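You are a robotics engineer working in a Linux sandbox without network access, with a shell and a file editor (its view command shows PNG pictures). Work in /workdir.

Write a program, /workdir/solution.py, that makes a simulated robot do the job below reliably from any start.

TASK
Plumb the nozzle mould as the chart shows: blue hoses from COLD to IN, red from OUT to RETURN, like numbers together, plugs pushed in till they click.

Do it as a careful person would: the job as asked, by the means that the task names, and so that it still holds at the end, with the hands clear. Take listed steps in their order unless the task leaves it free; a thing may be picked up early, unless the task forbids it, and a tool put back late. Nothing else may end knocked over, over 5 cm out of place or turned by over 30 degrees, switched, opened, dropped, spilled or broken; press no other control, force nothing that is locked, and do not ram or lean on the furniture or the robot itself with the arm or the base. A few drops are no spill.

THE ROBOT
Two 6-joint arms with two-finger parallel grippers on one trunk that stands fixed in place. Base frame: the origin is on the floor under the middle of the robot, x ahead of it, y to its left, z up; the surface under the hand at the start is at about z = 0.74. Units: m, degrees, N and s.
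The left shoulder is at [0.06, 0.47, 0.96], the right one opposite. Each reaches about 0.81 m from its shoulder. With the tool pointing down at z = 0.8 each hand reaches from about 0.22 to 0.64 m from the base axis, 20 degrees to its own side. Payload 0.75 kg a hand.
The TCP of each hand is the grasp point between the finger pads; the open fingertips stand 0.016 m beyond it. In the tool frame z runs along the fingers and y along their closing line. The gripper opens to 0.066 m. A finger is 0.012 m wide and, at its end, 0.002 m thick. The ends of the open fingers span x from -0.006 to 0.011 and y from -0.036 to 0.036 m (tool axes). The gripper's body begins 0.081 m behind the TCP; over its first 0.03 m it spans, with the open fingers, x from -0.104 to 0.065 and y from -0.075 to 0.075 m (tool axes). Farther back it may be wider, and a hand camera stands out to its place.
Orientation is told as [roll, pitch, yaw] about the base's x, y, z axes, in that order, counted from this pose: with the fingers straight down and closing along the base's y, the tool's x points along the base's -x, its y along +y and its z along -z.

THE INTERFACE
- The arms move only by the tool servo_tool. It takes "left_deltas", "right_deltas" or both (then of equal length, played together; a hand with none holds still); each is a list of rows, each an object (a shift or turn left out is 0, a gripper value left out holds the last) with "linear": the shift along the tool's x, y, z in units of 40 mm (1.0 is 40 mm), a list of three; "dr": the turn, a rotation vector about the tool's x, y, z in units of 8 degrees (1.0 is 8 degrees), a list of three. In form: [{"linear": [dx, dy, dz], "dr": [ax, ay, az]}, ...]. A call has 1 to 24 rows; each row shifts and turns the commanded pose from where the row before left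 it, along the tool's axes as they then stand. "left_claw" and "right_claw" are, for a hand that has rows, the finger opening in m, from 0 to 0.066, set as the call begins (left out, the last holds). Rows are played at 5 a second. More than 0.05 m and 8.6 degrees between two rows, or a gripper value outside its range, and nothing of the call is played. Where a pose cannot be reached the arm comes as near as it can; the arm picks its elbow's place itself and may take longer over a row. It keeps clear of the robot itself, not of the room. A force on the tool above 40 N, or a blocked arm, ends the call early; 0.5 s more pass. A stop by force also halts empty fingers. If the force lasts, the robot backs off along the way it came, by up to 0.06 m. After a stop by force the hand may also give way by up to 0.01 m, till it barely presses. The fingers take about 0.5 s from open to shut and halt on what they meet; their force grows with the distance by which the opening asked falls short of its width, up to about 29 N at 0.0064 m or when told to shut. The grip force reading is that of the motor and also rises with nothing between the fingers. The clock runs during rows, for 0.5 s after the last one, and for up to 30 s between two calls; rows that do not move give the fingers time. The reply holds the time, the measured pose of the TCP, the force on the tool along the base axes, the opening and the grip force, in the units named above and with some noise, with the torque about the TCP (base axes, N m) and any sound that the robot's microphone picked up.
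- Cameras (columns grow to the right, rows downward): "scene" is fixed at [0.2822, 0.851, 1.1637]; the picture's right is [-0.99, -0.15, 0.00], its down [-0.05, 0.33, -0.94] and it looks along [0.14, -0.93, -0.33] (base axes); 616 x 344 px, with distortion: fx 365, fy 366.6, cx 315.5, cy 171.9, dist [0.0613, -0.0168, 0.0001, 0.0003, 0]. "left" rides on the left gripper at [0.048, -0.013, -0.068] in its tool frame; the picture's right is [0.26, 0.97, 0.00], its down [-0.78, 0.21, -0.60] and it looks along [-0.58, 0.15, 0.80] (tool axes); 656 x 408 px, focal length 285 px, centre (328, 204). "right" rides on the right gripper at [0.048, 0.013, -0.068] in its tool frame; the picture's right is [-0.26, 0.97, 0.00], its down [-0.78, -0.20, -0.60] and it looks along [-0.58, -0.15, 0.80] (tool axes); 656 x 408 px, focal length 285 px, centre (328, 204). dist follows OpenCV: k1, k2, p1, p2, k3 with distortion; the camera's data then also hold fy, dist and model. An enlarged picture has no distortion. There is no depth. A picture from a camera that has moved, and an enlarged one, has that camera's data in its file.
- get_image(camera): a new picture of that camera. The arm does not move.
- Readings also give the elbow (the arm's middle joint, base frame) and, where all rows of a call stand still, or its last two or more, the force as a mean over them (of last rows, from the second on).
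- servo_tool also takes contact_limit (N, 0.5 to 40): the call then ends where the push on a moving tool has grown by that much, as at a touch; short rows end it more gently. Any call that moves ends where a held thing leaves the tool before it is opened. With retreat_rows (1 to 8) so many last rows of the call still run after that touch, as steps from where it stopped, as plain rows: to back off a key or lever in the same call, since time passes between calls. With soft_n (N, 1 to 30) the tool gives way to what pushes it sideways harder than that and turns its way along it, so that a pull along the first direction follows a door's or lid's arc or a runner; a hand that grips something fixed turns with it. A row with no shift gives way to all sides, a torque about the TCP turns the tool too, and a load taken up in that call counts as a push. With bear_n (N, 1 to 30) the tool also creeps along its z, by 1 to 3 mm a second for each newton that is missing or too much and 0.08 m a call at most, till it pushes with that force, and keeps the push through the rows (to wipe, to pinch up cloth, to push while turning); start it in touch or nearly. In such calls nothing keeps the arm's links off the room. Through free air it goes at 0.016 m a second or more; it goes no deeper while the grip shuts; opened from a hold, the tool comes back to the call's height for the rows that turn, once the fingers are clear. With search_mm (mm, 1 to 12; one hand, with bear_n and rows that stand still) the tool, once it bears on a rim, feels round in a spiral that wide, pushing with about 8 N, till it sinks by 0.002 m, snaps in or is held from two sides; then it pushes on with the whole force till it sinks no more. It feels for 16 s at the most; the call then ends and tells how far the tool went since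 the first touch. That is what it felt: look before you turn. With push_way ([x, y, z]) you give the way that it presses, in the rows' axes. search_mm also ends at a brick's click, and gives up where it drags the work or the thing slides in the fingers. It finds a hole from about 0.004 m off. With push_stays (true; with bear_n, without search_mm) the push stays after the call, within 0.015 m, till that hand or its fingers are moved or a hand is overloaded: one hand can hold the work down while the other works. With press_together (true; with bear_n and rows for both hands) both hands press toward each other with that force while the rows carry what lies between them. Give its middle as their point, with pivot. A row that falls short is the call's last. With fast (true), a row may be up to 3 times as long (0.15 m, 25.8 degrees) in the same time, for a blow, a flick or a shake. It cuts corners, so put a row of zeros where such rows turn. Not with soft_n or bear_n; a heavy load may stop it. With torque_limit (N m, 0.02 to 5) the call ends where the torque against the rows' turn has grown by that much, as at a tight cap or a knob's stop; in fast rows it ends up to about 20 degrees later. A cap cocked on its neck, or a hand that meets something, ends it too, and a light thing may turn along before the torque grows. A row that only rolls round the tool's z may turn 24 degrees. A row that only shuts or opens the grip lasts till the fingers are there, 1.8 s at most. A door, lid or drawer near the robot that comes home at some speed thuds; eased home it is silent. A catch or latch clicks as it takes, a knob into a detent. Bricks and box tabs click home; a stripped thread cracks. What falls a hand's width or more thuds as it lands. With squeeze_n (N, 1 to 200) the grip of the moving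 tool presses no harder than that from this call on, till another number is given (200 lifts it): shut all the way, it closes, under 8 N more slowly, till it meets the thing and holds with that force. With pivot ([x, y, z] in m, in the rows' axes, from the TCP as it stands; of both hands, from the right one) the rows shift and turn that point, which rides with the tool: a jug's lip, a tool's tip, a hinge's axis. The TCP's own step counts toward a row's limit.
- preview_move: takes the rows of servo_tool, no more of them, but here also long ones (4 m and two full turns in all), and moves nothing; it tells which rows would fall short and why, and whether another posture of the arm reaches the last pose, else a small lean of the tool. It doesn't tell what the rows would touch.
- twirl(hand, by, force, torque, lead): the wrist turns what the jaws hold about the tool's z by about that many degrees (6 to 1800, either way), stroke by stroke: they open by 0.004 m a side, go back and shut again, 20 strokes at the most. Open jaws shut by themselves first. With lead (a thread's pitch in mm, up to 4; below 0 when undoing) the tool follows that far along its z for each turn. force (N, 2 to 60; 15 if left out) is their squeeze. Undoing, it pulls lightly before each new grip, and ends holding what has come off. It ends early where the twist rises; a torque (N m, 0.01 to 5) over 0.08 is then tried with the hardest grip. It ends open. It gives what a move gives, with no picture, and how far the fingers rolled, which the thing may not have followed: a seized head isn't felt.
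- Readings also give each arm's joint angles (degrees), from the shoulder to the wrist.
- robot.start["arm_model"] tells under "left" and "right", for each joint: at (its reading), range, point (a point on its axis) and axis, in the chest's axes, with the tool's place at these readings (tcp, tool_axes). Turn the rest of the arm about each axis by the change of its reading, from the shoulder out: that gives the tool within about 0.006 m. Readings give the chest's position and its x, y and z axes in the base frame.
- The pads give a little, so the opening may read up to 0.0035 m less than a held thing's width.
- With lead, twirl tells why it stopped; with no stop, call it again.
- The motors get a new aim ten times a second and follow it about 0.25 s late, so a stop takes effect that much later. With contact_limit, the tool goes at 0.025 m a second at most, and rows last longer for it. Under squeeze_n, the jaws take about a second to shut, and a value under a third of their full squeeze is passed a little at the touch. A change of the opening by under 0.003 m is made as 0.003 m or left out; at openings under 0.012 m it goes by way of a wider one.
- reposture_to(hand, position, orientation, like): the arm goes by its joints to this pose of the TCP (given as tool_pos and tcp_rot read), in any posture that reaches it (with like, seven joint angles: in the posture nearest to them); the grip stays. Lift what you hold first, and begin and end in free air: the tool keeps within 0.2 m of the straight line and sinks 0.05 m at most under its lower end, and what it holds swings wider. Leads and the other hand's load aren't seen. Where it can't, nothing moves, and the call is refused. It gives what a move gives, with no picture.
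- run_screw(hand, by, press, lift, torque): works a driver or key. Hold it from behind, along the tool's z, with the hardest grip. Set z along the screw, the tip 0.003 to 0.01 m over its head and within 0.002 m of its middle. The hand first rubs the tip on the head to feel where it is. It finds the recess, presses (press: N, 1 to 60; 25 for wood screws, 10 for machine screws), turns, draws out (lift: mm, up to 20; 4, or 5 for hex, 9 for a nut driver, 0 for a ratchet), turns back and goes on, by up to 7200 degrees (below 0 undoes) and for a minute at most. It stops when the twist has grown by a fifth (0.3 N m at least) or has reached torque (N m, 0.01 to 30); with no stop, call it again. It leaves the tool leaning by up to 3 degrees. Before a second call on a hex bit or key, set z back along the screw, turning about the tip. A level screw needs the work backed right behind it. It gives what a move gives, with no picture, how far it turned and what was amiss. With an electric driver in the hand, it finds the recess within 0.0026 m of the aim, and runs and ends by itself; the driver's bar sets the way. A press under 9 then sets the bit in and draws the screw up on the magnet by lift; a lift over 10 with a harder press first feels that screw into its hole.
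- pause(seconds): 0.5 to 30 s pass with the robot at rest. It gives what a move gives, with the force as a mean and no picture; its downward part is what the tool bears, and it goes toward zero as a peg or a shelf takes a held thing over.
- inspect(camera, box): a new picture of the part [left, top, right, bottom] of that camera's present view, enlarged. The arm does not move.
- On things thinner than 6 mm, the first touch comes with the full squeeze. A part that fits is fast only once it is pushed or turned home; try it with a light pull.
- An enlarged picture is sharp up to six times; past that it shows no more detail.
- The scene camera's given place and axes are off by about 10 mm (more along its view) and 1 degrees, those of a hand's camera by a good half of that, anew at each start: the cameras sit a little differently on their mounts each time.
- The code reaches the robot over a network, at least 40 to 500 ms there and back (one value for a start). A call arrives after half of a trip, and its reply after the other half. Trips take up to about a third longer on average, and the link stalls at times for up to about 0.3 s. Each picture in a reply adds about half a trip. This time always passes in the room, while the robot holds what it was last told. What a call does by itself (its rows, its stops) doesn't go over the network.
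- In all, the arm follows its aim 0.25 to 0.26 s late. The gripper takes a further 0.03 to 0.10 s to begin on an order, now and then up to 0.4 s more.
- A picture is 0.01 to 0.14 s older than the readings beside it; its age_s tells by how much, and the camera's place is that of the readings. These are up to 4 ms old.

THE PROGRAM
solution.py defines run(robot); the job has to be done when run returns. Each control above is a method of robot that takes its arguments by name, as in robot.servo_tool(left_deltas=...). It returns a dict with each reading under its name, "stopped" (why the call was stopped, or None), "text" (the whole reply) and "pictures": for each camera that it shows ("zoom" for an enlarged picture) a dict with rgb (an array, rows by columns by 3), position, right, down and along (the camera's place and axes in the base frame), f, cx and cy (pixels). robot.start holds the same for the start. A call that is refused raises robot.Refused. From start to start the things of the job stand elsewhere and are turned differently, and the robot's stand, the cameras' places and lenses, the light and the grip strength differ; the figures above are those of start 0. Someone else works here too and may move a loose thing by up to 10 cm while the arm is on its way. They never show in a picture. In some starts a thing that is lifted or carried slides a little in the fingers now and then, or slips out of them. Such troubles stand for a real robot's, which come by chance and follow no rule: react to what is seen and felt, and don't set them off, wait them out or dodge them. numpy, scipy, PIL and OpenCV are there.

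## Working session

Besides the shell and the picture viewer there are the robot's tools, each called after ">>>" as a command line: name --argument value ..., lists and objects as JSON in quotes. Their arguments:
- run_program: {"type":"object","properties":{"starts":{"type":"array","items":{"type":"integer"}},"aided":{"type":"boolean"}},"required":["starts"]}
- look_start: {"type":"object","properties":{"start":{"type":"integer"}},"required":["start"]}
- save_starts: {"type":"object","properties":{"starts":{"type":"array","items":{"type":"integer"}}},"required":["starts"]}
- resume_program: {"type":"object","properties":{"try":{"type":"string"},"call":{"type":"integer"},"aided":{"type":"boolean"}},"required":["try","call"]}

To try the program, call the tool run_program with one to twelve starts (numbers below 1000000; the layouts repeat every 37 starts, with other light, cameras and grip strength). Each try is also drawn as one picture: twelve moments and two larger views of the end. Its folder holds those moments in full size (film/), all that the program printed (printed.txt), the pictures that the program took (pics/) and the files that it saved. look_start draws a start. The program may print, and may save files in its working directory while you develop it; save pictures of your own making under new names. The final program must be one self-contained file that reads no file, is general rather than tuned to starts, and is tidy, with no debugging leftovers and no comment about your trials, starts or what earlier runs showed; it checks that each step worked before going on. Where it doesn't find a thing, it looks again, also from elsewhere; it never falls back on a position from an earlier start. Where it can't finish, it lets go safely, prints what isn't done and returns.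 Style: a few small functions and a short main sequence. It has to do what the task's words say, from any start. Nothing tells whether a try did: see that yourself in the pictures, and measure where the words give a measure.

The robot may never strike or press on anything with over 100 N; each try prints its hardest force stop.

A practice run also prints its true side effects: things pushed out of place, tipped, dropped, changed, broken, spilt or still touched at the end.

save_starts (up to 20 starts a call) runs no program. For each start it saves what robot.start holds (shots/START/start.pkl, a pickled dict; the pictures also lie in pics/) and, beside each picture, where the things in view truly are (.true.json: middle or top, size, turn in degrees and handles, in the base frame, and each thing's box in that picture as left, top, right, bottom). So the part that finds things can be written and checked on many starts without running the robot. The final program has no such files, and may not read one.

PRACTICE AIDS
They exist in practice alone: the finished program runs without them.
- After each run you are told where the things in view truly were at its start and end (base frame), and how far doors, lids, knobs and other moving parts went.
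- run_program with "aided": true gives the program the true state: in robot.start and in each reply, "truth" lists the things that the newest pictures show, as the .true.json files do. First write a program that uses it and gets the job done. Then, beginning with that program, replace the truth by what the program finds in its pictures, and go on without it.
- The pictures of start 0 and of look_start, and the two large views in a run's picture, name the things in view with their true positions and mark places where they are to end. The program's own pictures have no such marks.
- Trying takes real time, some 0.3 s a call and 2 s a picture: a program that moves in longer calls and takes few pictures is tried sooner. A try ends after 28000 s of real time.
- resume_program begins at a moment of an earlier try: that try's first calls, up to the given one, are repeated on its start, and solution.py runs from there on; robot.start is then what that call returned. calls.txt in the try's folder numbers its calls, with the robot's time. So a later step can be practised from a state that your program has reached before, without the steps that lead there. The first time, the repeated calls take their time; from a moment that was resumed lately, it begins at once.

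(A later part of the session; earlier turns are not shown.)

```bash
cd /workdir; awk '$1>=265 && $1<=325' runs/048_start134/notes.txt | grep -v "plugs\|glide\|scan" | cut -c1-140; for s in 133:368 135:493 137:548; do awk -v a=${s#*:} '$1>=a && $1<=a+22' runs/048_start${s%:*}/notes.txt | grep "MOVE\|look\|strain\|grip" | cut -c1-140; done;  for s in 112:610 114:165; do awk -v a=${s#*:} '$1>=a && $1<=a+22' runs/047_start${s%:*}/notes.txt | grep "MOVE\|look\|strain\|grip" | cut -c1-140; done
```

```text
265 MOVE 26 [ 0.396 -0.109  0.748] (2, 0) right 20 0 0
269 hover 0.98 [ 0.7 -0.6 -0.4] [ 397.  -109.3  747.7]
275   down [-1.2 -0.7  1.4]
278   grip 14.5 30.4 [-9.2 -1.9 15. ]
282 look 0.87 [ 0.8 -0.  -1.4] [-0.2  0.2 -0.5]
283 socket 1.0 [-0.2 -0.5 -0. ]
284 strain 17 7
292   enter [ 0.6  1.  -0.9]
294   push 5 0 [ 0.9  0.7 -0.9] [-0.5 -0.5] [-11.6, -6.2, 4.4]  
296   push 9 0 [ 1.5 -0.1 -2. ] [-0.3 -0.2] [-12.2, -4.3, 3.8]  
300 look 0.91 [-0.3  0.1 -1. ] [-2.2  0.  -8.1]
301 socket 1.0 [ 0.1  0.  -0.4]
302 strain 11 141
304 DONE None
368 MOVE 6 [ 0.442 -0.177  0.747] (2, 1) right 20 -7 0
381   grip 14.4 32.9 [-7.9 -2.  17.1]
385 look 0.92 [-0.4 -0.8 -0.5] [ -2.9  -0.5 -11.7]
387 strain 36 141
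493 MOVE 17 [0.329 0.261 0.748] (0, 2) left 25 -7 0
503   grip 14.5 31.6 [-8.1 -2.4 16.2]
507 look 1.0 [ 2.4  1.2 -2.6] [ -5.3   0.7 -20.1]
509 strain 32 132
548 MOVE 0 [0.418 0.212 0.747] (0, 2) left 25 0 0
560   grip 14.6 32.8 [-7.  -1.8 13.7]
564 look 0.97 [ 2.4  0.6 -0.6] [ -5.1   0.1 -17.6]
566 strain 28 130
610 MOVE 1 [0.482 0.309 0.748] (0, 0) left 20 0 0
620   grip 14.6 27.9 [-9.2  0.1 13.8]
624 look 0.92 [ 0.8  0.7 -1.1] [ -3.4   1.  -21.3]
626 strain 28 134
165 MOVE 6 [ 0.331 -0.003  0.747] (2, 1) right 20 0 0
178   grip 14.4 30.7 [-10.   -0.5  15.6]
182 look 0.87 [-0.4 -1.  -3.3] [ -3.2  -0.1 -23.6]
184 strain -90 585
```

>>> run_program --starts '[138,139,140,141,142,143,145,146]'

```text
start 138: the program ran to its end; ended at 1109 s after 553 calls; force stops 0; side effects: none; picture: runs/049_start138/film.png
truly, at the start (base frame, m): blue hose middle [0.273, 0.042, 0.745]; blue hose plug middle [0.304, 0.227, 0.748], turned -38.0 degrees; blue hose plug middle [0.371, -0.118, 0.748], turned -120.0 degrees; blue hose middle [0.415, 0.139, 0.745]; blue hose plug middle [0.455, 0.318, 0.748], turned -45.0 degrees; blue hose plug middle [0.508, -0.026, 0.748], turned -125.0 degrees; blue hose middle [0.423, 0.084, 0.748]; blue hose plug middle [0.491, 0.256, 0.748], turned -51.0 degrees; blue hose plug middle [0.495, -0.085, 0.748], turned -126.0 degrees; red hose middle [0.424, -0.404, 0.749]; red hose plug middle [0.519, -0.245, 0.748], turned -59.0 degrees; red hose plug middle [0.469, -0.581, 0.748], turned -133.0 degrees; red hose middle [0.395, -0.345, 0.748]; red hose plug middle [0.444, -0.171, 0.748], turned -49.0 degrees; red hose plug middle [0.491, -0.503, 0.748], turned -119.0 degrees; red hose middle [0.391, -0.384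, 0.745]
truly, at the end (base frame, m): blue hose middle [0.453, -0.014, 0.782]; blue hose plug middle [0.545, 0.11, 0.79], turned -90.0 degrees; blue hose plug middle [0.545, -0.138, 0.79], turned -90.0 degrees; blue hose middle [0.454, 0.077, 0.776]; blue hose plug middle [0.545, 0.2, 0.79], turned -90.0 degrees; blue hose plug middle [0.544, -0.047, 0.79], turned -92.0 degrees; blue hose middle [0.453, 0.031, 0.78]; blue hose plug middle [0.545, 0.155, 0.79], turned -90.0 degrees; blue hose plug middle [0.545, -0.093, 0.79], turned -90.0 degrees; red hose middle [0.454, -0.397, 0.778]; red hose plug middle [0.545, -0.273, 0.79], turned -90.0 degrees; red hose plug middle [0.545, -0.52, 0.79], turned -90.0 degrees; red hose middle [0.455, -0.308, 0.779]; red hose plug middle [0.545, -0.183, 0.79], turned -89.0 degrees; red hose plug middle [0.545, -0.43, 0.79], turned -90.0 degrees; red hose middle [0.453, -0.35, 0.778]
calls 836 real 1123 cpu 212

start 139: the program ran to its end; ended at 1164 s after 579 calls; force stops 0; side effects: none; picture: runs/049_start139/film.png
truly, at the start (base frame, m): blue hose middle [0.355, 0.308, 0.745]; blue hose plug middle [0.345, 0.496, 0.748], turned -26.0 degrees; blue hose plug middle [0.482, 0.167, 0.748], turned -112.0 degrees; blue hose middle [0.349, 0.275, 0.748]; blue hose plug middle [0.428, 0.449, 0.748], turned -50.0 degrees; blue hose plug middle [0.394, 0.091, 0.748], turned -138.0 degrees; blue hose middle [0.424, 0.285, 0.748]; blue hose plug middle [0.469, 0.468, 0.748], turned -42.0 degrees; blue hose plug middle [0.508, 0.119, 0.749], turned -124.0 degrees; red hose middle [0.427, -0.227, 0.745]; red hose plug middle [0.532, -0.068, 0.748], turned -59.0 degrees; red hose plug middle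 [0.444, -0.415, 0.748], turned -146.0 degrees; red hose middle [0.266, -0.144, 0.745]; red hose plug middle [0.295, 0.042, 0.748], turned -37.0 degrees; red hose plug middle [0.367, -0.3, 0.748], turned -117.0 degrees; red hose middle [0.408, -0.202, 0.748]
truly, at the end (base frame, m): blue hose middle [0.454, 0.276, 0.776]; blue hose plug middle [0.544, 0.4, 0.79], turned -91.0 degrees; blue hose plug middle [0.545, 0.152, 0.79], turned -90.0 degrees; blue hose middle [0.453, 0.232, 0.785]; blue hose plug middle [0.545, 0.107, 0.79], turned -90.0 degrees; blue hose middle [0.453, 0.185, 0.784]; blue hose plug middle [0.545, 0.062, 0.79], turned -90.0 degrees; red hose middle [0.454, -0.197, 0.775]; red hose plug middle [0.545, -0.073, 0.79], turned -89.0 degrees; red hose plug middle [0.545, -0.32, 0.79], turned -90.0 degrees; red hose middle [0.452, -0.151, 0.782]; red hose plug middle [0.545, -0.028, 0.79], turned -89.0 degrees; red hose plug middle [0.544, -0.275, 0.79], turned -90.0 degrees; red hose middle [0.453, -0.107, 0.778]; red hose plug middle [0.544, 0.017, 0.79], turned -89.0 degrees; red hose plug middle [0.544, -0.23, 0.79], turned -90.0 degrees
calls 879 real 1172 cpu 211

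start 140: the program ran to its end; ended at 1137 s after 598 calls; force stops 0; side effects: none; picture: runs/049_start140/film.png
truly, at the start (base frame, m): blue hose middle [0.446, 0.206, 0.748]; blue hose plug middle [0.502, 0.386, 0.748], turned -45.0 degrees; blue hose plug middle [0.516, 0.03, 0.748], turned -132.0 degrees; blue hose middle [0.347, 0.158, 0.745]; blue hose plug middle [0.407, 0.336, 0.748], turned -47.0 degrees; blue hose plug middle [0.418, -0.015, 0.748], turned -129.0 degrees; blue hose middle [0.431, 0.12, 0.745]; blue hose plug middle [0.475, 0.301, 0.748], turned -42.0 degrees; blue hose plug middle [0.52, -0.045, 0.748], turned -125.0 degrees; red hose middle [0.315, -0.283, 0.745]; red hose plug middle [0.383, -0.109, 0.748], turned -50.0 degrees; red hose plug middle [0.378, -0.46, 0.748], turned -132.0 degrees; red hose middle [0.418, -0.337, 0.745]; red hose plug middle [0.491, -0.163, 0.748], turned -50.0 degrees; red hose plug middle [0.48, -0.509, 0.748], turned -128.0 degrees; red hose middle [0.408, -0.256, 0.748]
truly, at the end (base frame, m): blue hose middle [0.453, 0.176, 0.778]; blue hose plug middle [0.545, 0.3, 0.79], turned -91.0 degrees; blue hose plug middle [0.545, 0.053, 0.79], turned -91.0 degrees; blue hose middle [0.453, 0.086, 0.783]; blue hose plug middle [0.545, 0.21, 0.79], turned -90.0 degrees; blue hose plug middle [0.545, -0.038, 0.79], turned -90.0 degrees; blue hose middle [0.454, 0.131, 0.775]; blue hose plug middle [0.545, 0.255, 0.79], turned -90.0 degrees; blue hose plug middle [0.545, 0.008, 0.79], turned -91.0 degrees; red hose middle [0.452, -0.207, 0.782]; red hose plug middle [0.545, -0.083, 0.79], turned -88.0 degrees; red hose plug middle [0.545, -0.33, 0.79], turned -90.0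 degrees; red hose middle [0.454, -0.296, 0.776]; red hose plug middle [0.545, -0.173, 0.79], turned -90.0 degrees; red hose plug middle [0.545, -0.42, 0.79], turned -90.0 degrees; red hose middle [0.453, -0.251, 0.78]
calls 889 real 1157 cpu 235

start 141: the program ran to its end; ended at 1148 s after 572 calls; force stops 0; side effects: none; picture: runs/049_start141/film.png
truly, at the start (base frame, m): blue hose middle [0.308, 0.067, 0.745]; blue hose plug middle [0.373, 0.243, 0.748], turned -49.0 degrees; blue hose plug middle [0.374, -0.108, 0.748], turned -131.0 degrees; blue hose middle [0.379, 0.115, 0.745]; blue hose plug middle [0.427, 0.298, 0.748], turned -43.0 degrees; blue hose plug middle [0.461, -0.051, 0.748], turned -125.0 degrees; blue hose middle [0.443, 0.072, 0.75]; blue hose plug middle [0.514, 0.247, 0.748], turned -51.0 degrees; blue hose plug middle [0.499, -0.104, 0.748], turned -133.0 degrees; red hose middle [0.288, -0.426, 0.745]; red hose plug middle [0.334, -0.244, 0.748], turned -43.0 degrees; red hose plug middle [0.373, -0.593, 0.748], turned -125.0 degrees; red hose middle [0.369, -0.386, 0.745]; red hose plug middle [0.436, -0.209, 0.748], turned -49.0 degrees; red hose plug middle [0.424, -0.57, 0.748], turned -139.0 degrees; red hose middle [0.42, -0.442, 0.745]
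truly, at the end (base frame, m): blue hose middle [0.452, 0.076, 0.783]; blue hose plug middle [0.544, 0.2, 0.79], turned -91.0 degrees; blue hose plug middle [0.545, -0.047, 0.79], turned -90.0 degrees; blue hose middle [0.454, 0.027, 0.777]; blue hose plug middle [0.545, 0.155, 0.79], turned -90.0 degrees; blue hose plug middle [0.545, -0.093, 0.79], turned -89.0 degrees; blue hose middle [0.454, -0.016, 0.784]; blue hose plug middle [0.545, 0.11, 0.79], turned -90.0 degrees; blue hose plug middle [0.545, -0.137, 0.79], turned -90.0 degrees; red hose middle [0.452, -0.306, 0.786]; red hose plug middle [0.545, -0.183, 0.79], turned -89.0 degrees; red hose plug middle [0.545, -0.43, 0.79], turned -90.0 degrees; red hose middle [0.453, -0.351, 0.782]; red hose plug middle [0.545, -0.228, 0.79], turned -90.0 degrees; red hose plug middle [0.545, -0.475, 0.79], turned -90.0 degrees; red hose middle [0.453, -0.396, 0.779]
calls 867 real 1091 cpu 207

start 142: the program ran to its end; ended at 1266 s after 602 calls; force stops 0; side effects: none; picture: runs/049_start142/film.png
truly, at the start (base frame, m): blue hose middle [0.342, 0.18, 0.747]; blue hose plug middle [0.332, 0.358, 0.748], turned -31.0 degrees; blue hose plug middle [0.488, 0.069, 0.748], turned -97.0 degrees; blue hose middle [0.346, 0.155, 0.748]; blue hose plug middle [0.414, 0.33, 0.748], turned -50.0 degrees; blue hose plug middle [0.409, -0.022, 0.748], turned -133.0 degrees; blue hose middle [0.418, 0.138, 0.745]; blue hose plug middle [0.487, 0.313, 0.748], turned -49.0 degrees; blue hose plug middle [0.484, -0.035, 0.748], turned -128.0 degrees; red hose middle [0.418, -0.394, 0.751]; red hose plug middle [0.452, -0.21, 0.748], turned -39.0 degrees; red hose plug middle [0.511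, -0.556, 0.748], turned -121.0 degrees; red hose middle [0.35, -0.304, 0.745]; red hose plug middle [0.407, -0.125, 0.748], turned -46.0 degrees; red hose plug middle [0.424, -0.476, 0.748], turned -128.0 degrees; red hose middle [0.451, -0.328, 0.745]
truly, at the end (base frame, m): blue hose middle [0.453, 0.175, 0.778]; blue hose plug middle [0.545, 0.3, 0.79], turned -90.0 degrees; blue hose plug middle [0.544, 0.053, 0.79], turned -91.0 degrees; blue hose middle [0.453, 0.086, 0.782]; blue hose plug middle [0.544, 0.21, 0.79], turned -90.0 degrees; blue hose plug middle [0.545, -0.038, 0.79], turned -89.0 degrees; blue hose middle [0.454, 0.131, 0.774]; blue hose plug middle [0.545, 0.008, 0.79], turned -91.0 degrees; red hose middle [0.454, -0.29, 0.786]; red hose plug middle [0.545, -0.172, 0.79], turned -90.0 degrees; red hose plug middle [0.545, -0.42, 0.79], turned -91.0 degrees; red hose middle [0.453, -0.211, 0.778]; red hose plug middle [0.545, -0.083, 0.79], turned -89.0 degrees; red hose plug middle [0.544, -0.33, 0.79], turned -90.0 degrees; red hose middle [0.456, -0.26, 0.778]; red hose plug middle [0.545, -0.128, 0.79], turned -90.0 degrees
calls 896 real 1281 cpu 296

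start 143: the program ran to its end; ended at 1416 s after 660 calls; force stops 0; side effects: none; picture: runs/049_start143/film.png
truly, at the start (base frame, m): blue hose middle [0.45, 0.225, 0.745]; blue hose plug middle [0.523, 0.396, 0.748], turned -53.0 degrees; blue hose plug middle [0.511, 0.047, 0.748], turned -134.0 degrees; blue hose middle [0.336, 0.147, 0.745]; blue hose plug middle [0.4, 0.323, 0.748], turned -48.0 degrees; blue hose plug middle [0.404, -0.028, 0.748], turned -130.0 degrees; blue hose middle [0.442, 0.141, 0.748]; blue hose plug middle [0.521, 0.311, 0.748], turned -53.0 degrees; blue hose plug middle [0.493, -0.04, 0.748], turned -136.0 degrees; red hose middle [0.347, -0.343, 0.746]; red hose plug middle [0.477, -0.219, 0.748], turned -80.0 degrees; red hose plug middle [0.36, -0.522, 0.748], turned -142.0 degrees; red hose middle [0.347, -0.256, 0.748]; red hose plug middle [0.43, -0.096, 0.748], turned -62.0 degrees; red hose plug middle [0.412, -0.427, 0.748], turned -129.0 degrees; red hose middle [0.43, -0.307, 0.745]
truly, at the end (base frame, m): blue hose middle [0.454, 0.177, 0.775]; blue hose plug middle [0.545, 0.3, 0.79], turned -90.0 degrees; blue hose plug middle [0.545, 0.053, 0.79], turned -91.0 degrees; blue hose middle [0.453, 0.086, 0.782]; blue hose plug middle [0.545, 0.21, 0.79], turned -90.0 degrees; blue hose plug middle [0.545, -0.037, 0.79], turned -90.0 degrees; blue hose middle [0.453, 0.131, 0.778]; blue hose plug middle [0.545, 0.255, 0.79], turned -91.0 degrees; blue hose plug middle [0.545, 0.008, 0.79], turned -91.0 degrees; red hose middle [0.453, -0.296, 0.778]; red hose plug middle [0.545, -0.173, 0.79], turned -89.0 degrees; red hose plug middle [0.545, -0.42, 0.79], turned -89.0 degrees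; red hose middle [0.452, -0.207, 0.781]; red hose plug middle [0.545, -0.083, 0.79], turned -89.0 degrees; red hose plug middle [0.544, -0.33, 0.79], turned -89.0 degrees; red hose middle [0.454, -0.252, 0.774]
calls 1007 real 1301 cpu 225

start 145: the program ran to its end; ended at 1103 s after 552 calls; force stops 0; side effects: none; picture: runs/049_start145/film.png
truly, at the start (base frame, m): blue hose middle [0.317, 0.276, 0.747]; blue hose plug middle [0.341, 0.455, 0.748], turned -41.0 degrees; blue hose plug middle [0.434, 0.133, 0.748], turned -112.0 degrees; blue hose middle [0.295, 0.186, 0.748]; blue hose plug middle [0.369, 0.355, 0.748], turned -54.0 degrees; blue hose plug middle [0.362, 0.015, 0.748], turned -128.0 degrees; blue hose middle [0.371, 0.208, 0.745]; blue hose plug middle [0.434, 0.383, 0.748], turned -51.0 degrees; blue hose plug middle [0.438, 0.029, 0.748], turned -136.0 degrees; red hose middle [0.378, -0.35, 0.748]; red hose plug middle [0.438, -0.173, 0.748], turned -47.0 degrees; red hose plug middle [0.452, -0.52, 0.748], turned -126.0 degrees; red hose middle [0.247, -0.206, 0.745]; red hose plug middle [0.357, -0.054, 0.748], turned -64.0 degrees; red hose plug middle [0.265, -0.393, 0.748], turned -146.0 degrees; red hose middle [0.377, -0.278, 0.745]
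truly, at the end (base frame, m): blue hose middle [0.403, 0.226, 0.778]; blue hose plug middle [0.495, 0.35, 0.79], turned -91.0 degrees; blue hose plug middle [0.495, 0.103, 0.79], turned -91.0 degrees; blue hose middle [0.403, 0.181, 0.782]; blue hose plug middle [0.495, 0.305, 0.79], turned -90.0 degrees; blue hose plug middle [0.495, 0.058, 0.79], turned -91.0 degrees; blue hose middle [0.404, 0.136, 0.774]; blue hose plug middle [0.495, 0.013, 0.79], turned -90.0 degrees; red hose middle [0.403, -0.246, 0.779]; red hose plug middle [0.494, -0.37, 0.79], turned -90.0 degrees; red hose middle [0.403, -0.156, 0.783]; red hose plug middle [0.495, -0.033, 0.79], turned -90.0 degrees; red hose plug middle [0.495, -0.28, 0.79], turned -90.0 degrees; red hose middle [0.404, -0.202, 0.775]; red hose plug middle [0.495, -0.078, 0.79], turned -90.0 degrees; red hose plug middle [0.495, -0.325, 0.79], turned -90.0 degrees
calls 838 real 1113 cpu 211

start 146: the program ran to its end; ended at 1251 s after 589 calls; force stops 0; side effects: none; picture: runs/049_start146/film.png
truly, at the start (base frame, m): blue hose middle [0.387, 0.274, 0.745]; blue hose plug middle [0.47, 0.439, 0.748], turned -58.0 degrees; blue hose plug middle [0.437, 0.092, 0.748], turned -139.0 degrees; blue hose middle [0.3, 0.208, 0.745]; blue hose plug middle [0.36, 0.386, 0.748], turned -47.0 degrees; blue hose plug middle [0.371, 0.035, 0.748], turned -129.0 degrees; blue hose middle [0.397, 0.241, 0.748]; blue hose plug middle [0.49, 0.406, 0.748], turned -55.0 degrees; blue hose plug middle [0.433, 0.057, 0.748], turned -140.0 degrees; red hose middle [0.407, -0.326, 0.748]; red hose plug middle [0.421, -0.135, 0.748], turned -29.0 degrees; red hose plug middle [0.508, -0.486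, 0.748], turned -119.0 degrees; red hose middle [0.374, -0.293, 0.749]; red hose plug middle [0.462, -0.127, 0.748], turned -56.0 degrees; red hose plug middle [0.417, -0.473, 0.748], turned -137.0 degrees; red hose middle [0.384, -0.244, 0.745]
truly, at the end (base frame, m): blue hose middle [0.404, 0.226, 0.776]; blue hose plug middle [0.495, 0.102, 0.79], turned -90.0 degrees; blue hose middle [0.403, 0.136, 0.782]; blue hose plug middle [0.495, 0.26, 0.79], turned -90.0 degrees; blue hose plug middle [0.495, 0.012, 0.79], turned -90.0 degrees; blue hose middle [0.403, 0.182, 0.778]; blue hose plug middle [0.495, 0.058, 0.79], turned -91.0 degrees; red hose middle [0.403, -0.246, 0.778]; red hose plug middle [0.495, -0.123, 0.79], turned -90.0 degrees; red hose plug middle [0.495, -0.37, 0.79], turned -89.0 degrees; red hose middle [0.402, -0.204, 0.785]; red hose plug middle [0.495, -0.078, 0.79], turned -90.0 degrees; red hose plug middle [0.495, -0.325, 0.79], turned -90.0 degrees; red hose middle [0.404, -0.157, 0.775]; red hose plug middle [0.495, -0.033, 0.79], turned -90.0 degrees; red hose plug middle [0.495, -0.28, 0.79], turned -90.0 degrees
calls 897 real 1220 cpu 214
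```

```bash
cd /workdir; cat dev/final.sh; sh dev/final.sh; wc solution.py; python3 dev/sumr.py 49 | head -80
```

```text
cd /workdir; cat src/[a-f]_*.py | grep -v '^ *note(' > solution.py
python3 -m pyflakes solution.py; python3 -c "import ast;ast.parse(open('solution.py').read())"
awk 'length>120{print "long " NR": "length}' solution.py; grep -n "note\b" solution.py; wc -l solution.py
1275 solution.py
 1275  8747 66702 solution.py
138 : 22 21 <234 r6 m4> 20 11 12 10 02 01 00 30 32 31
139 : 20 22 21 12 10 11 02 01 [595 00 e0 f  None3] 00 30 31 32
140 : 22 21 10 11 20 12 01 [571 00 e0 f  None3] 02 00 30 31 32
141 : 22 21 20 12 11 10 02 01 00 30 31 32
142 : <86 r5 m59> 10 <176 r5 m56> 11 <268 r5 m62> 12 <348 r5 m60> 21 <421 r5 m52> 20 22 02 01 00 31 30 32
143 : 10 21 22 20 [372 11 e1 f  None3] 11 12 02 [622 01 e0 f ll None3] 01 [717 00 e1 f28 R home] 30 31 32
145 : 21 22 20 12 10 11 02 01 00 30 31 32
146 : 11 10 20 12 21 22 02 01 00' 30 31 32
python3.13: No module named pyflakes
```

```bash
cd /workdir; sed -n 1,430p solution.py
```

```text
"""Plumbs the nozzle mould: blue hoses from COLD n to IN n, red ones from OUT n to RETURN n.

The arms first view the sockets from several sides, which tells where these are and how the arms and their
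cameras differ from the readings. Then each plug is found, grasped, lined up by sight and pushed till it clicks.
Lengths are in metres, in the base frame unless said otherwise.
"""
import contextlib
import copy
import functools
import itertools

import cv2
import numpy as np
from scipy.spatial.distance import cdist
from scipy.spatial.transform import Rotation

# ---------------------------------------------------------------- Geometry

UP = np.array([0.0, 0.0, 1.0])
FINGERS_DOWN = np.diag([-1.0, 1.0, -1.0])
TABLE, TABLE_COLOUR = 0.74, np.array([1.0, 0.985, 0.935])
RANDOM = np.random.default_rng(0)


def unit(v):
    return v / np.linalg.norm(v, axis=-1, keepdims=True)


def turn(w):
    return cv2.Rodrigues(np.asarray(w, float))[0]


def rotvec(R):
    return Rotation.from_matrix(R).as_rotvec()


def heading(yaw, rise=0.0):
    return np.array([np.cos(yaw) * np.cos(rise), np.sin(yaw) * np.cos(rise), np.sin(rise)])


def angle_about(axis, u, v):
    return np.arctan2(axis @ np.cross(u, v), u @ v - (u @ axis) * (v @ axis))


def attitude(axis, pitch, roll=0.0):
    """Tool axes for holding a rod along axis, leaning back by pitch and sideways by roll (degrees)."""
    side = unit(np.cross(UP, axis))
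    level = np.column_stack([axis, side, np.cross(axis, side)])
    return level @ Rotation.from_euler("XY", [roll, -pitch], degrees=True).as_matrix() @ FINGERS_DOWN


def fit(misses, guess, spread, start=None, rounds=6):
    """Robust least squares: makes misses(x), given in units of their usual size, small near guess."""
    x = np.array(guess if start is None else start, float)
    for _ in range(rounds):
        r = misses(x)
        J = np.array([misses(x + 1e-4 * step) - r for step in np.diag(spread)]).T / 1e-4
        weights = 1 / (1 + (r / max(1.5, 2 * np.median(np.abs(r)))) ** 2)
        slope = J.T @ (weights * r) + (x - guess) / spread
        x -= spread * np.linalg.solve(J.T * weights @ J + np.eye(len(x)), slope)
    return x


# ---------------------------------------------------------------- The arms

JOINTS = [0, 1, 3, 4, 5, 6]                                     # the third of the seven readings is no joint
STIFFNESS = np.array([75.0, 265.0, 260.0, 65.0, 175.0, 30.0])   # N m / rad
SLACK = np.radians([0.7, 1.0, 0.6, 0.6, 0.4, 0.7])              # how far friction lets each joint trail
SAG = np.radians([0.0, -0.3, -0.7, 0.0, 0.2, 0.0])              # the lag when reaching forward or down
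RUN_UP, SLACKS = 0.012, 2.2                                     # a glide backs off this far, plus so many slacks
OPEN, CLEAR, AJAR, SHUT = 0.066, 0.034, 0.022, 0.0              # finger openings


class OutOfReach(Exception):
    """No joint angles give the pose that was asked for."""


class Arm:
    """One arm, addressed by its true pose: the readings plus the errors that Station.calibrate finds."""

    def __init__(self, robot, hand):
        self.robot, self.hand, self.reply = robot, hand, robot.start
        model = robot.start["arm_model"][hand]
        chest, origin = np.array(robot.start["chest axes"]).T, np.array(robot.start["chest position"])
        self.limits = np.radians(np.array(model["range"])[JOINTS])
        self.points = np.array(model["point"])[JOINTS] @ chest.T + origin
        self.axes = unit(np.array(model["axis"])[JOINTS] @ chest.T)
        self.tcp = chest @ model["tcp"] + origin
        self.tool = Rotation.from_matrix(chest @ np.array(model["tool_axes"]).T).as_matrix()
        self.tcp, self.tool, self.points, self.axes = self.chain(-np.radians(np.array(model["at"])[JOINTS]))
        self.side = np.sign(self.points[0, 1])
        self.errors = np.zeros(12)          # joint offsets, camera shift, camera turn
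        self.drag = np.zeros(6)             # the way each joint trailed in the last glide
        self.heard, self.whole_view = "", None
        self.assume(self.joints())
        pixels = robot.start["pictures"][hand]["rgb"].reshape(-1, 3)
        table = np.median(pixels[pixels.min(1) > np.percentile(pixels.min(1), 70)], axis=0)
        self.white = (table / table[0] / TABLE_COLOUR).astype(np.float32)

    def chain(self, q):
        """TCP, tool axes, and a point and the axis of each joint at the angles q."""
        R, t, points, axes = np.eye(3), np.zeros(3), [], []
        for point, axis, angle in zip(self.points, self.axes, q):
            points.append(R @ point + t)
            axes.append(R @ axis)
            R = R @ turn(axis * angle)
            t = points[-1] - R @ point
        return R @ self.tcp + t, R @ self.tool, np.array(points), np.array(axes)

    def jacobian(self, q):
        p, _, points, axes = self.chain(q)
        return np.vstack([np.cross(axes, p - points).T, axes.T])

    def solve(self, p, R):
        """Joint angles for a pose, with the elbow up; None out of reach."""
        shoulder, elbow, wrist = self.points[[1, 2, 4]]
        goal = p + R @ self.tool.T @ (wrist - self.tcp) - shoulder
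        upper, fore = elbow - shoulder, wrist - elbow
        a, b = np.linalg.norm(upper), np.linalg.norm(fore)
        bend = (goal @ goal - a * a - b * b) / (2 * a * b)
        if abs(bend) > 0.995:
            return None
        q1 = angle_about(self.axes[0], np.cross(self.axes[1], UP), goal)
        q3 = np.arccos(bend) - angle_about(self.axes[2], upper, fore)
        swing, fold = turn(self.axes[0] * q1), turn(self.axes[2] * q3)
        q2 = angle_about(self.axes[1], upper + fold @ fore, swing.T @ goal)
        rest = (swing @ turn(self.axes[1] * q2) @ fold).T @ R @ self.tool.T
        frame = np.column_stack([self.axes[3], self.axes[4], np.cross(self.axes[3], self.axes[4])])
        m = frame.T @ rest @ frame
        q4, q5, q6 = np.arctan2(m[1, 0], -m[2, 0]), np.arccos(np.clip(m[0, 0], -1, 1)), np.arctan2(m[0, 1], m[0, 2])
        return self.polish(np.array([q1, q2, q3, q4, q5, q6]), p, R)

    def polish(self, q, p, R):
        """Corrects angles that nearly give a pose."""
        for _ in range(2):
            at, axes = self.chain(q)[:2]
            J = self.jacobian(q)
            q = q + np.linalg.solve(J.T @ J + 1e-5 * np.eye(6), J.T @ np.r_[p - at, rotvec(R @ axes.T)])
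        return q

    def aim(self, p, R):
        """The motors' angles for a true pose."""
        q = self.solve(p, R)
        if q is None:
            raise OutOfReach
        return q - self.errors[:6]

    def ease(self, p, R):
        """Degrees to spare at a pose before a joint's limit, a straight elbow or a straight wrist."""
        q = self.solve(p, R)
        if q is None:
            return -90.0
        spare = np.degrees(np.r_[q - self.limits[:, 0], self.limits[:, 1] - q, q[2], q[4]])
        return (spare - np.r_[np.zeros(12), 20, 8]).min()

    def joints(self):
        """The motors' angles, sharpened by the finer reading of the tool's pose."""
        q = np.radians(np.array(self.reply[self.hand + "_joint angles"])[JOINTS])
        R = Rotation.from_euler("xyz", self.reply[self.hand + "_tcp_rot"], degrees=True).as_matrix()
        return self.polish(q, np.array(self.reply[self.hand + "_tool_pos"]), R @ FINGERS_DOWN)

    def pose(self):
        return self.chain(self.joints() + self.errors[:6])[:2]

    def width(self):
        return self.reply[self.hand + "_grip_width"]

    def assume(self, q):
        """Takes these angles as the command that the next rows start from."""
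        self.command, self.order = q, self.chain(q)[:2]

    def sync(self):
        """Makes the robot's commanded pose the one that is kept here, a little higher if it may not stay."""
        p, R = self.chain(self.joints())[:2]
        orientation = Rotation.from_matrix(R @ FINGERS_DOWN).as_euler("xyz", degrees=True).tolist()
        for goal in p, p + 0.02 * UP, p + [0.02, 0, 0.05]:
            with contextlib.suppress(self.robot.Refused):
                self.reply = self.robot.reposture_to(hand=self.hand, position=goal.tolist(), orientation=orientation,
                                                     like=self.reply[self.hand + "_joint angles"])
                self.assume(self.polish(self.joints(), goal, R))
                return
        self.assume(self.joints())

    def rows(self, path, longest=1.0):
        """Rows from the present command through the sets of motor angles in path, and the pose that they end in."""
        rows, (p, R) = [], self.order
        for p1, R1 in (self.chain(q)[:2] for q in path):
            parts = int(max(np.linalg.norm(p1 - p) / 0.04, np.linalg.norm(rotvec(R.T @ R1)) / 0.14) / longest) + 1
            for left in range(parts, 0, -1):
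                # The robot rounds each row to 0.1 mm and 0.01 degrees; the next row makes up for it.
                shift, twist = (R.T @ (p1 - p) / left).round(4), np.degrees(rotvec(R.T @ R1) / left).round(2)
                rows.append({"linear": (shift / 0.04).tolist(), "dr": (twist / 8).tolist()})
                p, R = p + R @ shift, R @ turn(np.radians(twist))
        return rows, (p, R)

    def play(self, path, claw=None):
        """Commands the sets of motor angles in path; False if the arm was stopped or fell short."""
        rows, end = self.rows(path)
        options = {} if claw is None else {self.hand + "_claw": claw}
        for i in range(0, len(rows), 24):
            self.reply = self.robot.servo_tool(**{self.hand + "_deltas": rows[i:i + 24]}, **options)
            self.heard += str(self.reply.get("heard") or "")
            if self.reply["stopped"]:
                self.assume(self.joints())
                return False
            if "out of reach" in self.reply["text"]:
                self.sync()
                return False
        self.command, self.order = path[-1], end
        return True

    def line(self, q0, q1, step):
        """Angles that take the TCP straight from q0 to q1 while the wrist's joints turn evenly."""
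        (p0, R0), (p1, R1) = self.chain(q0)[:2], self.chain(q1)[:2]
        n = int(max(np.linalg.norm(p1 - p0) / step, np.abs(q1 - q0).max() / 0.12,
                    np.linalg.norm(rotvec(R0.T @ R1)) / 0.1)) + 1
        path = []
        for share in np.arange(1, n + 1) / n:
            q = q0 + share * (q1 - q0)
            for _ in range(3):
                J = self.jacobian(q)[:3, :3]
                miss = p0 + share * (p1 - p0) - self.chain(q)[0]
                q[:3] += np.linalg.solve(J.T @ J + 1e-4 * np.eye(3), J.T @ miss)
            path.append(q)
        return path

    def route(self, poses, step):
        """Motor angles that lead through true poses (position, tool axes); None if one is out of reach."""
        path = [self.command]
        for q in (self.solve(*pose) for pose in poses):
            if q is None:
                return None
            path += self.line(path[-1], q - self.errors[:6], step)
        return path[1:]

    def go(self, *poses, step=0.035, claw=None):
        """Moves through true poses; False if it did not get there."""
        path = self.route(poses, step)
        return bool(path) and self.play(path, claw)

    def can_go(self, *poses):
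        path = self.route(poses, 0.035)
        if not path:
            return False
        rows = self.rows(path[::-len(path) // 24][::-1], longest=100)[0]
        return "short" not in self.robot.preview_move(**{self.hand + "_deltas": rows})["text"]

    def rates(self, q, way):
        """How the joints turn for a shift of the tool along way."""
        return np.linalg.solve(self.jacobian(q), np.r_[way, 0, 0, 0])

    def run_up(self, p, R, way):
        """The true pose that a first glide backs off to."""
        q = self.solve(p, R)
        if q is None:
            return p, R
        rates = self.rates(q, way)
        return self.chain(q - RUN_UP * rates - SLACKS * np.sign(rates) * SLACK)[:2]

    def glide(self, p, R, way, lag=None):
        """Backs off and eases up to a pose along way, so that each joint trails by an amount that repeats.

        Leads the command by lag, and gives a better value for it."""
        goal, trust = self.aim(p, R), 0.4
        rates = self.rates(goal + self.errors[:6], way)
        if lag is None:
            self.drag, lag, trust = np.sign(rates) * SLACK, SAG, 0.0
        back = RUN_UP * rates + SLACKS * self.drag
        self.play(self.line(self.command, goal + lag - back, 0.02)
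                  + [goal + lag - share ** 2 * back for share in np.linspace(1, 0, 11)])
        return trust * lag + (1 - trust) * (self.command - self.joints())

    def slide(self, p, R, lag, step=0.004):
        """Goes on from a glide, along the same way."""
        return self.play(self.line(self.command, self.aim(p, R) + lag, step))

    def grip(self, opening):
        """Sets the fingers; a stop by force halts them, so they are then told once more."""
        if not self.play([self.command] * 3, claw=opening):
            self.play([self.command] * 3, claw=opening)

    def park(self):
        """Moves up and aside, clear of the work and of the other arm."""
        rest = np.array([0.34, 0.48 * self.side, 1.06])
        if np.linalg.norm(self.pose()[0] - rest) > 0.03:
            self.go((rest, attitude(heading(0), 5)))


# ---------------------------------------------------------------- The hands' cameras

LENS, SIGHT = np.array([0.048, 0.0, -0.068]), np.array([-0.58, 0.0, 0.815])     # in the tool's axes


class View:
    """A hand camera's picture, as maps of how blue, red and brassy each pixel is."""

    def __init__(self, arm, box=None):
        robot = arm.robot
        reply = robot.get_image(camera=arm.hand) if box is None else robot.inspect(camera=arm.hand, box=box)
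        picture = next(iter(reply["pictures"].values()))
        self.arm, self.q = arm, arm.joints()
        p, R = arm.chain(self.q)[:2]
        axes = Rotation.from_matrix(np.column_stack([picture[k] for k in ("right", "down", "along")]))
        self.mount = R.T @ (picture["position"] - p), R.T @ axes.as_matrix()
        self.f, self.centre = picture["f"], np.array([picture["cx"], picture["cy"]]) - 0.5
        self.size = np.array(picture["rgb"].shape[1::-1])
        rgb = cv2.GaussianBlur(picture["rgb"] / arm.white, (0, 0), 0.7)
        (r, g, b), light = cv2.split(rgb), rgb.max(2)
        colours = {"blue": np.minimum(b - r, 2 * (b - g)), "red": np.minimum(r - g, r - 2 * g + b),
                   "brass": np.minimum(r, g) - b}
        self.maps = {name: colour.clip(0) / (light + 25) for name, colour in colours.items()}
        self.maps.update(rgb=rgb, light=light, tone=np.log(rgb + 15))
        self.place(arm.errors)

    def place(self, errors):
        """Works out where the camera truly was."""
        p, R = self.arm.chain(self.q + errors[:6])[:2]
        self.origin, self.axes = p + R @ (self.mount[0] + errors[6:9]), R @ turn(errors[9:]) @ self.mount[1]

    def pixel(self, points):
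        local = (points - self.origin) @ self.axes
        return local[..., :2] / np.maximum(local[..., 2:], 1e-3) * self.f + self.centre

    def point(self, pixel, height):
        """Where the line of sight through a pixel comes down to a height."""
        ray = self.axes @ np.r_[(pixel - self.centre) / self.f, 1.0]
        return self.origin + ray * (height - self.origin[2]) / min(ray[2], -1e-3)

    def sample(self, name, pixels):
        """A map's values at pixels; nan outside the picture."""
        image, count = self.maps[name], pixels.size // 2
        places = np.resize(np.float32(pixels), (count // 256 + 1, 256, 2))
        values = cv2.remap(np.float32(image), places, None, cv2.INTER_LINEAR, borderValue=[np.nan] * 4)
        return values.reshape(-1, *image.shape[2:])[:count].reshape(pixels.shape[:-1] + image.shape[2:])

    def across(self, outline):
        """The pixels of an outline's points, and the way out across it at each."""
        _, points, outward, tangents = outline
        pixels = self.pixel(points)
        ways = unit(self.pixel(points + 1e-4 * tangents) - pixels)[:, ::-1] * [1, -1]
        return pixels, ways * np.sign(((self.pixel(points + 1e-4 * outward) - pixels) * ways).sum(1, keepdims=True))

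    def contrast(self, names, pixels, steps):
        """How clear an edge, of any kind or of the named colour, lies between a step before each pixel and beyond."""
        inner, outer = pixels - steps, pixels + steps
        contrast = np.tanh(np.linalg.norm(self.sample("tone", inner) - self.sample("tone", outer), axis=-1) / 0.5)
        for name in set(names) - {"any"}:
            own = names == name
            drop = self.sample(name, inner[..., own, :]) - self.sample(name, outer[..., own, :])
            contrast[..., own] += np.tanh(drop.clip(0) / 0.25)
        return np.nan_to_num(contrast)

    def edges(self, outline, reach):
        """For each point of an outline: the nearest edge of its kind, the way across it, and whether there is one."""
        pixels, ways = self.across(outline)
        reach, blur = reach * self.f / np.linalg.norm(outline[1][0] - self.origin) + 1, 1.5 + self.f / 1200
        steps = np.arange(-2 * int(reach), 2 * int(reach) + 1)[:, None] / 2
        contrast = self.contrast(outline[0], pixels + steps[..., None] * ways, blur * ways)
        best = np.argmax(contrast * (1 - 0.3 * np.abs(steps) / reach), axis=0)
        pixels = pixels + steps[best] * ways
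        lines = pixels + np.linspace(-1.4, 1.4, 11)[:, None, None] * blur * ways
        colours = np.nan_to_num(self.sample("rgb", lines))
        colours -= colours[-1]
        inside = ((colours * colours[0]).sum(2) / ((colours[0] ** 2).sum(1) + 1)).clip(0, 1).mean(0)
        return pixels + 3 * blur * (inside[:, None] - 0.5) * ways, ways, contrast[best, np.arange(len(best))] > 0.3

    def rings(self):
        """The middles of the whole brass rings."""
        outlines, tree = cv2.findContours(np.uint8(self.maps["brass"] > 0.2), cv2.RETR_CCOMP, cv2.CHAIN_APPROX_NONE)
        for i, outline in enumerate(outlines):
            inner, parent = cv2.moments(outline), tree[0, i, 3]
            if parent >= 0 and inner["m00"] > 4:
                outer = cv2.moments(outlines[parent])
                a, b = (np.array([m["m10"], m["m01"]]) / m["m00"] for m in (outer, inner))
                if inner["m00"] > 0.08 * outer["m00"] and np.linalg.norm(a - b) < 0.06 * outer["m00"] ** 0.5:
                    yield a


def fit_outline(views, outline, guess, spread, reaches, start=None):
    """Moves outline(x, view) onto the edges in the views; gives x and the share of it that the best view confirms.

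    An outline is a list of colours, points, outward ways and tangents."""
    def misses(x):
        return [((view.pixel(outline(x, view)[1]) - edge) * across).sum(1)[ok] / (0.6 + view.f / 1000)
                for view, (edge, across, ok) in zip(views, found)]

    x = np.array(guess if start is None else start, float)
    for reach in reaches:
        found = [view.edges(outline(x, view), reach) for view in views]
        if not any(ok.any() for _, _, ok in found):
            return x, 0.0
        x = fit(lambda x: np.concatenate(misses(x)), guess, spread, x, 2)
    return x, max(np.sum(np.abs(miss) < 1.5) for miss in misses(x)) / len(found[0][2])


def look_at(arm, target, distance, yaw, pitch, roll=0):
    """Aims the hand's camera at target through the open fingers, leaning as the arm's reach requires."""
    leans = sorted(itertools.product(range(-20, 41, 10), range(-40, 41, 10)), key=lambda lean: np.hypot(*lean))
    for back, aside in leans:
        R = attitude(heading(yaw), pitch + back, roll + aside)
        p = target - R @ (LENS + distance * SIGHT)
        if p[2] > TABLE + 0.09 and arm.ease(p, R) > 8:
            return arm.go((p, R))
    return False


def zoom(arm, target, width):
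    """An enlarged view, so many pixels wide, round the place where the hand's camera should see target."""
    arm.whole_view = arm.whole_view or View(arm)
    whole = copy.copy(arm.whole_view)
    whole.q = arm.joints()
    whole.place(arm.errors)
    half = whole.size * width / whole.size[0] / 2
    middle = np.clip(whole.pixel(target), half, whole.size - half)
    return View(arm, np.r_[middle - half, middle + half].round().astype(int).tolist())


# ---------------------------------------------------------------- The mould and the two blocks

ROWS = ["COLD", "IN", "OUT", "RETURN"]                      # three sockets each, numbered from left to right
COLD, IN, OUT, RETURN = range(4)
COLOURS = ["blue", "blue", "red", "red"]                    # of each row's labels and hoses
ROW_PLACES = np.array([0.315, 0.0675, -0.0675, -0.315])     # to the left of the mould's middle
SPACING, SOCKET_Z, HEXAGON = 0.045, TABLE + 0.05, 0.0115
# Boxes round a row's middle: inwards, to the left and upwards.
BLOCK = [(0, 0.045), (-0.073, 0.073), (-0.05, 0.06)]
FLANGE = [(-0.004, 0.05), (-0.093, 0.093), (-0.05, -0.034)]
MOULD = [(0, 0.13), (-0.087, 0.087), (-0.05, 0.085)]
LABELS = [(0, 0.001), (-0.07, 0.07), (-0.015, 0.035)]
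# Views of a row: distance, yaw, pitch and roll.
```

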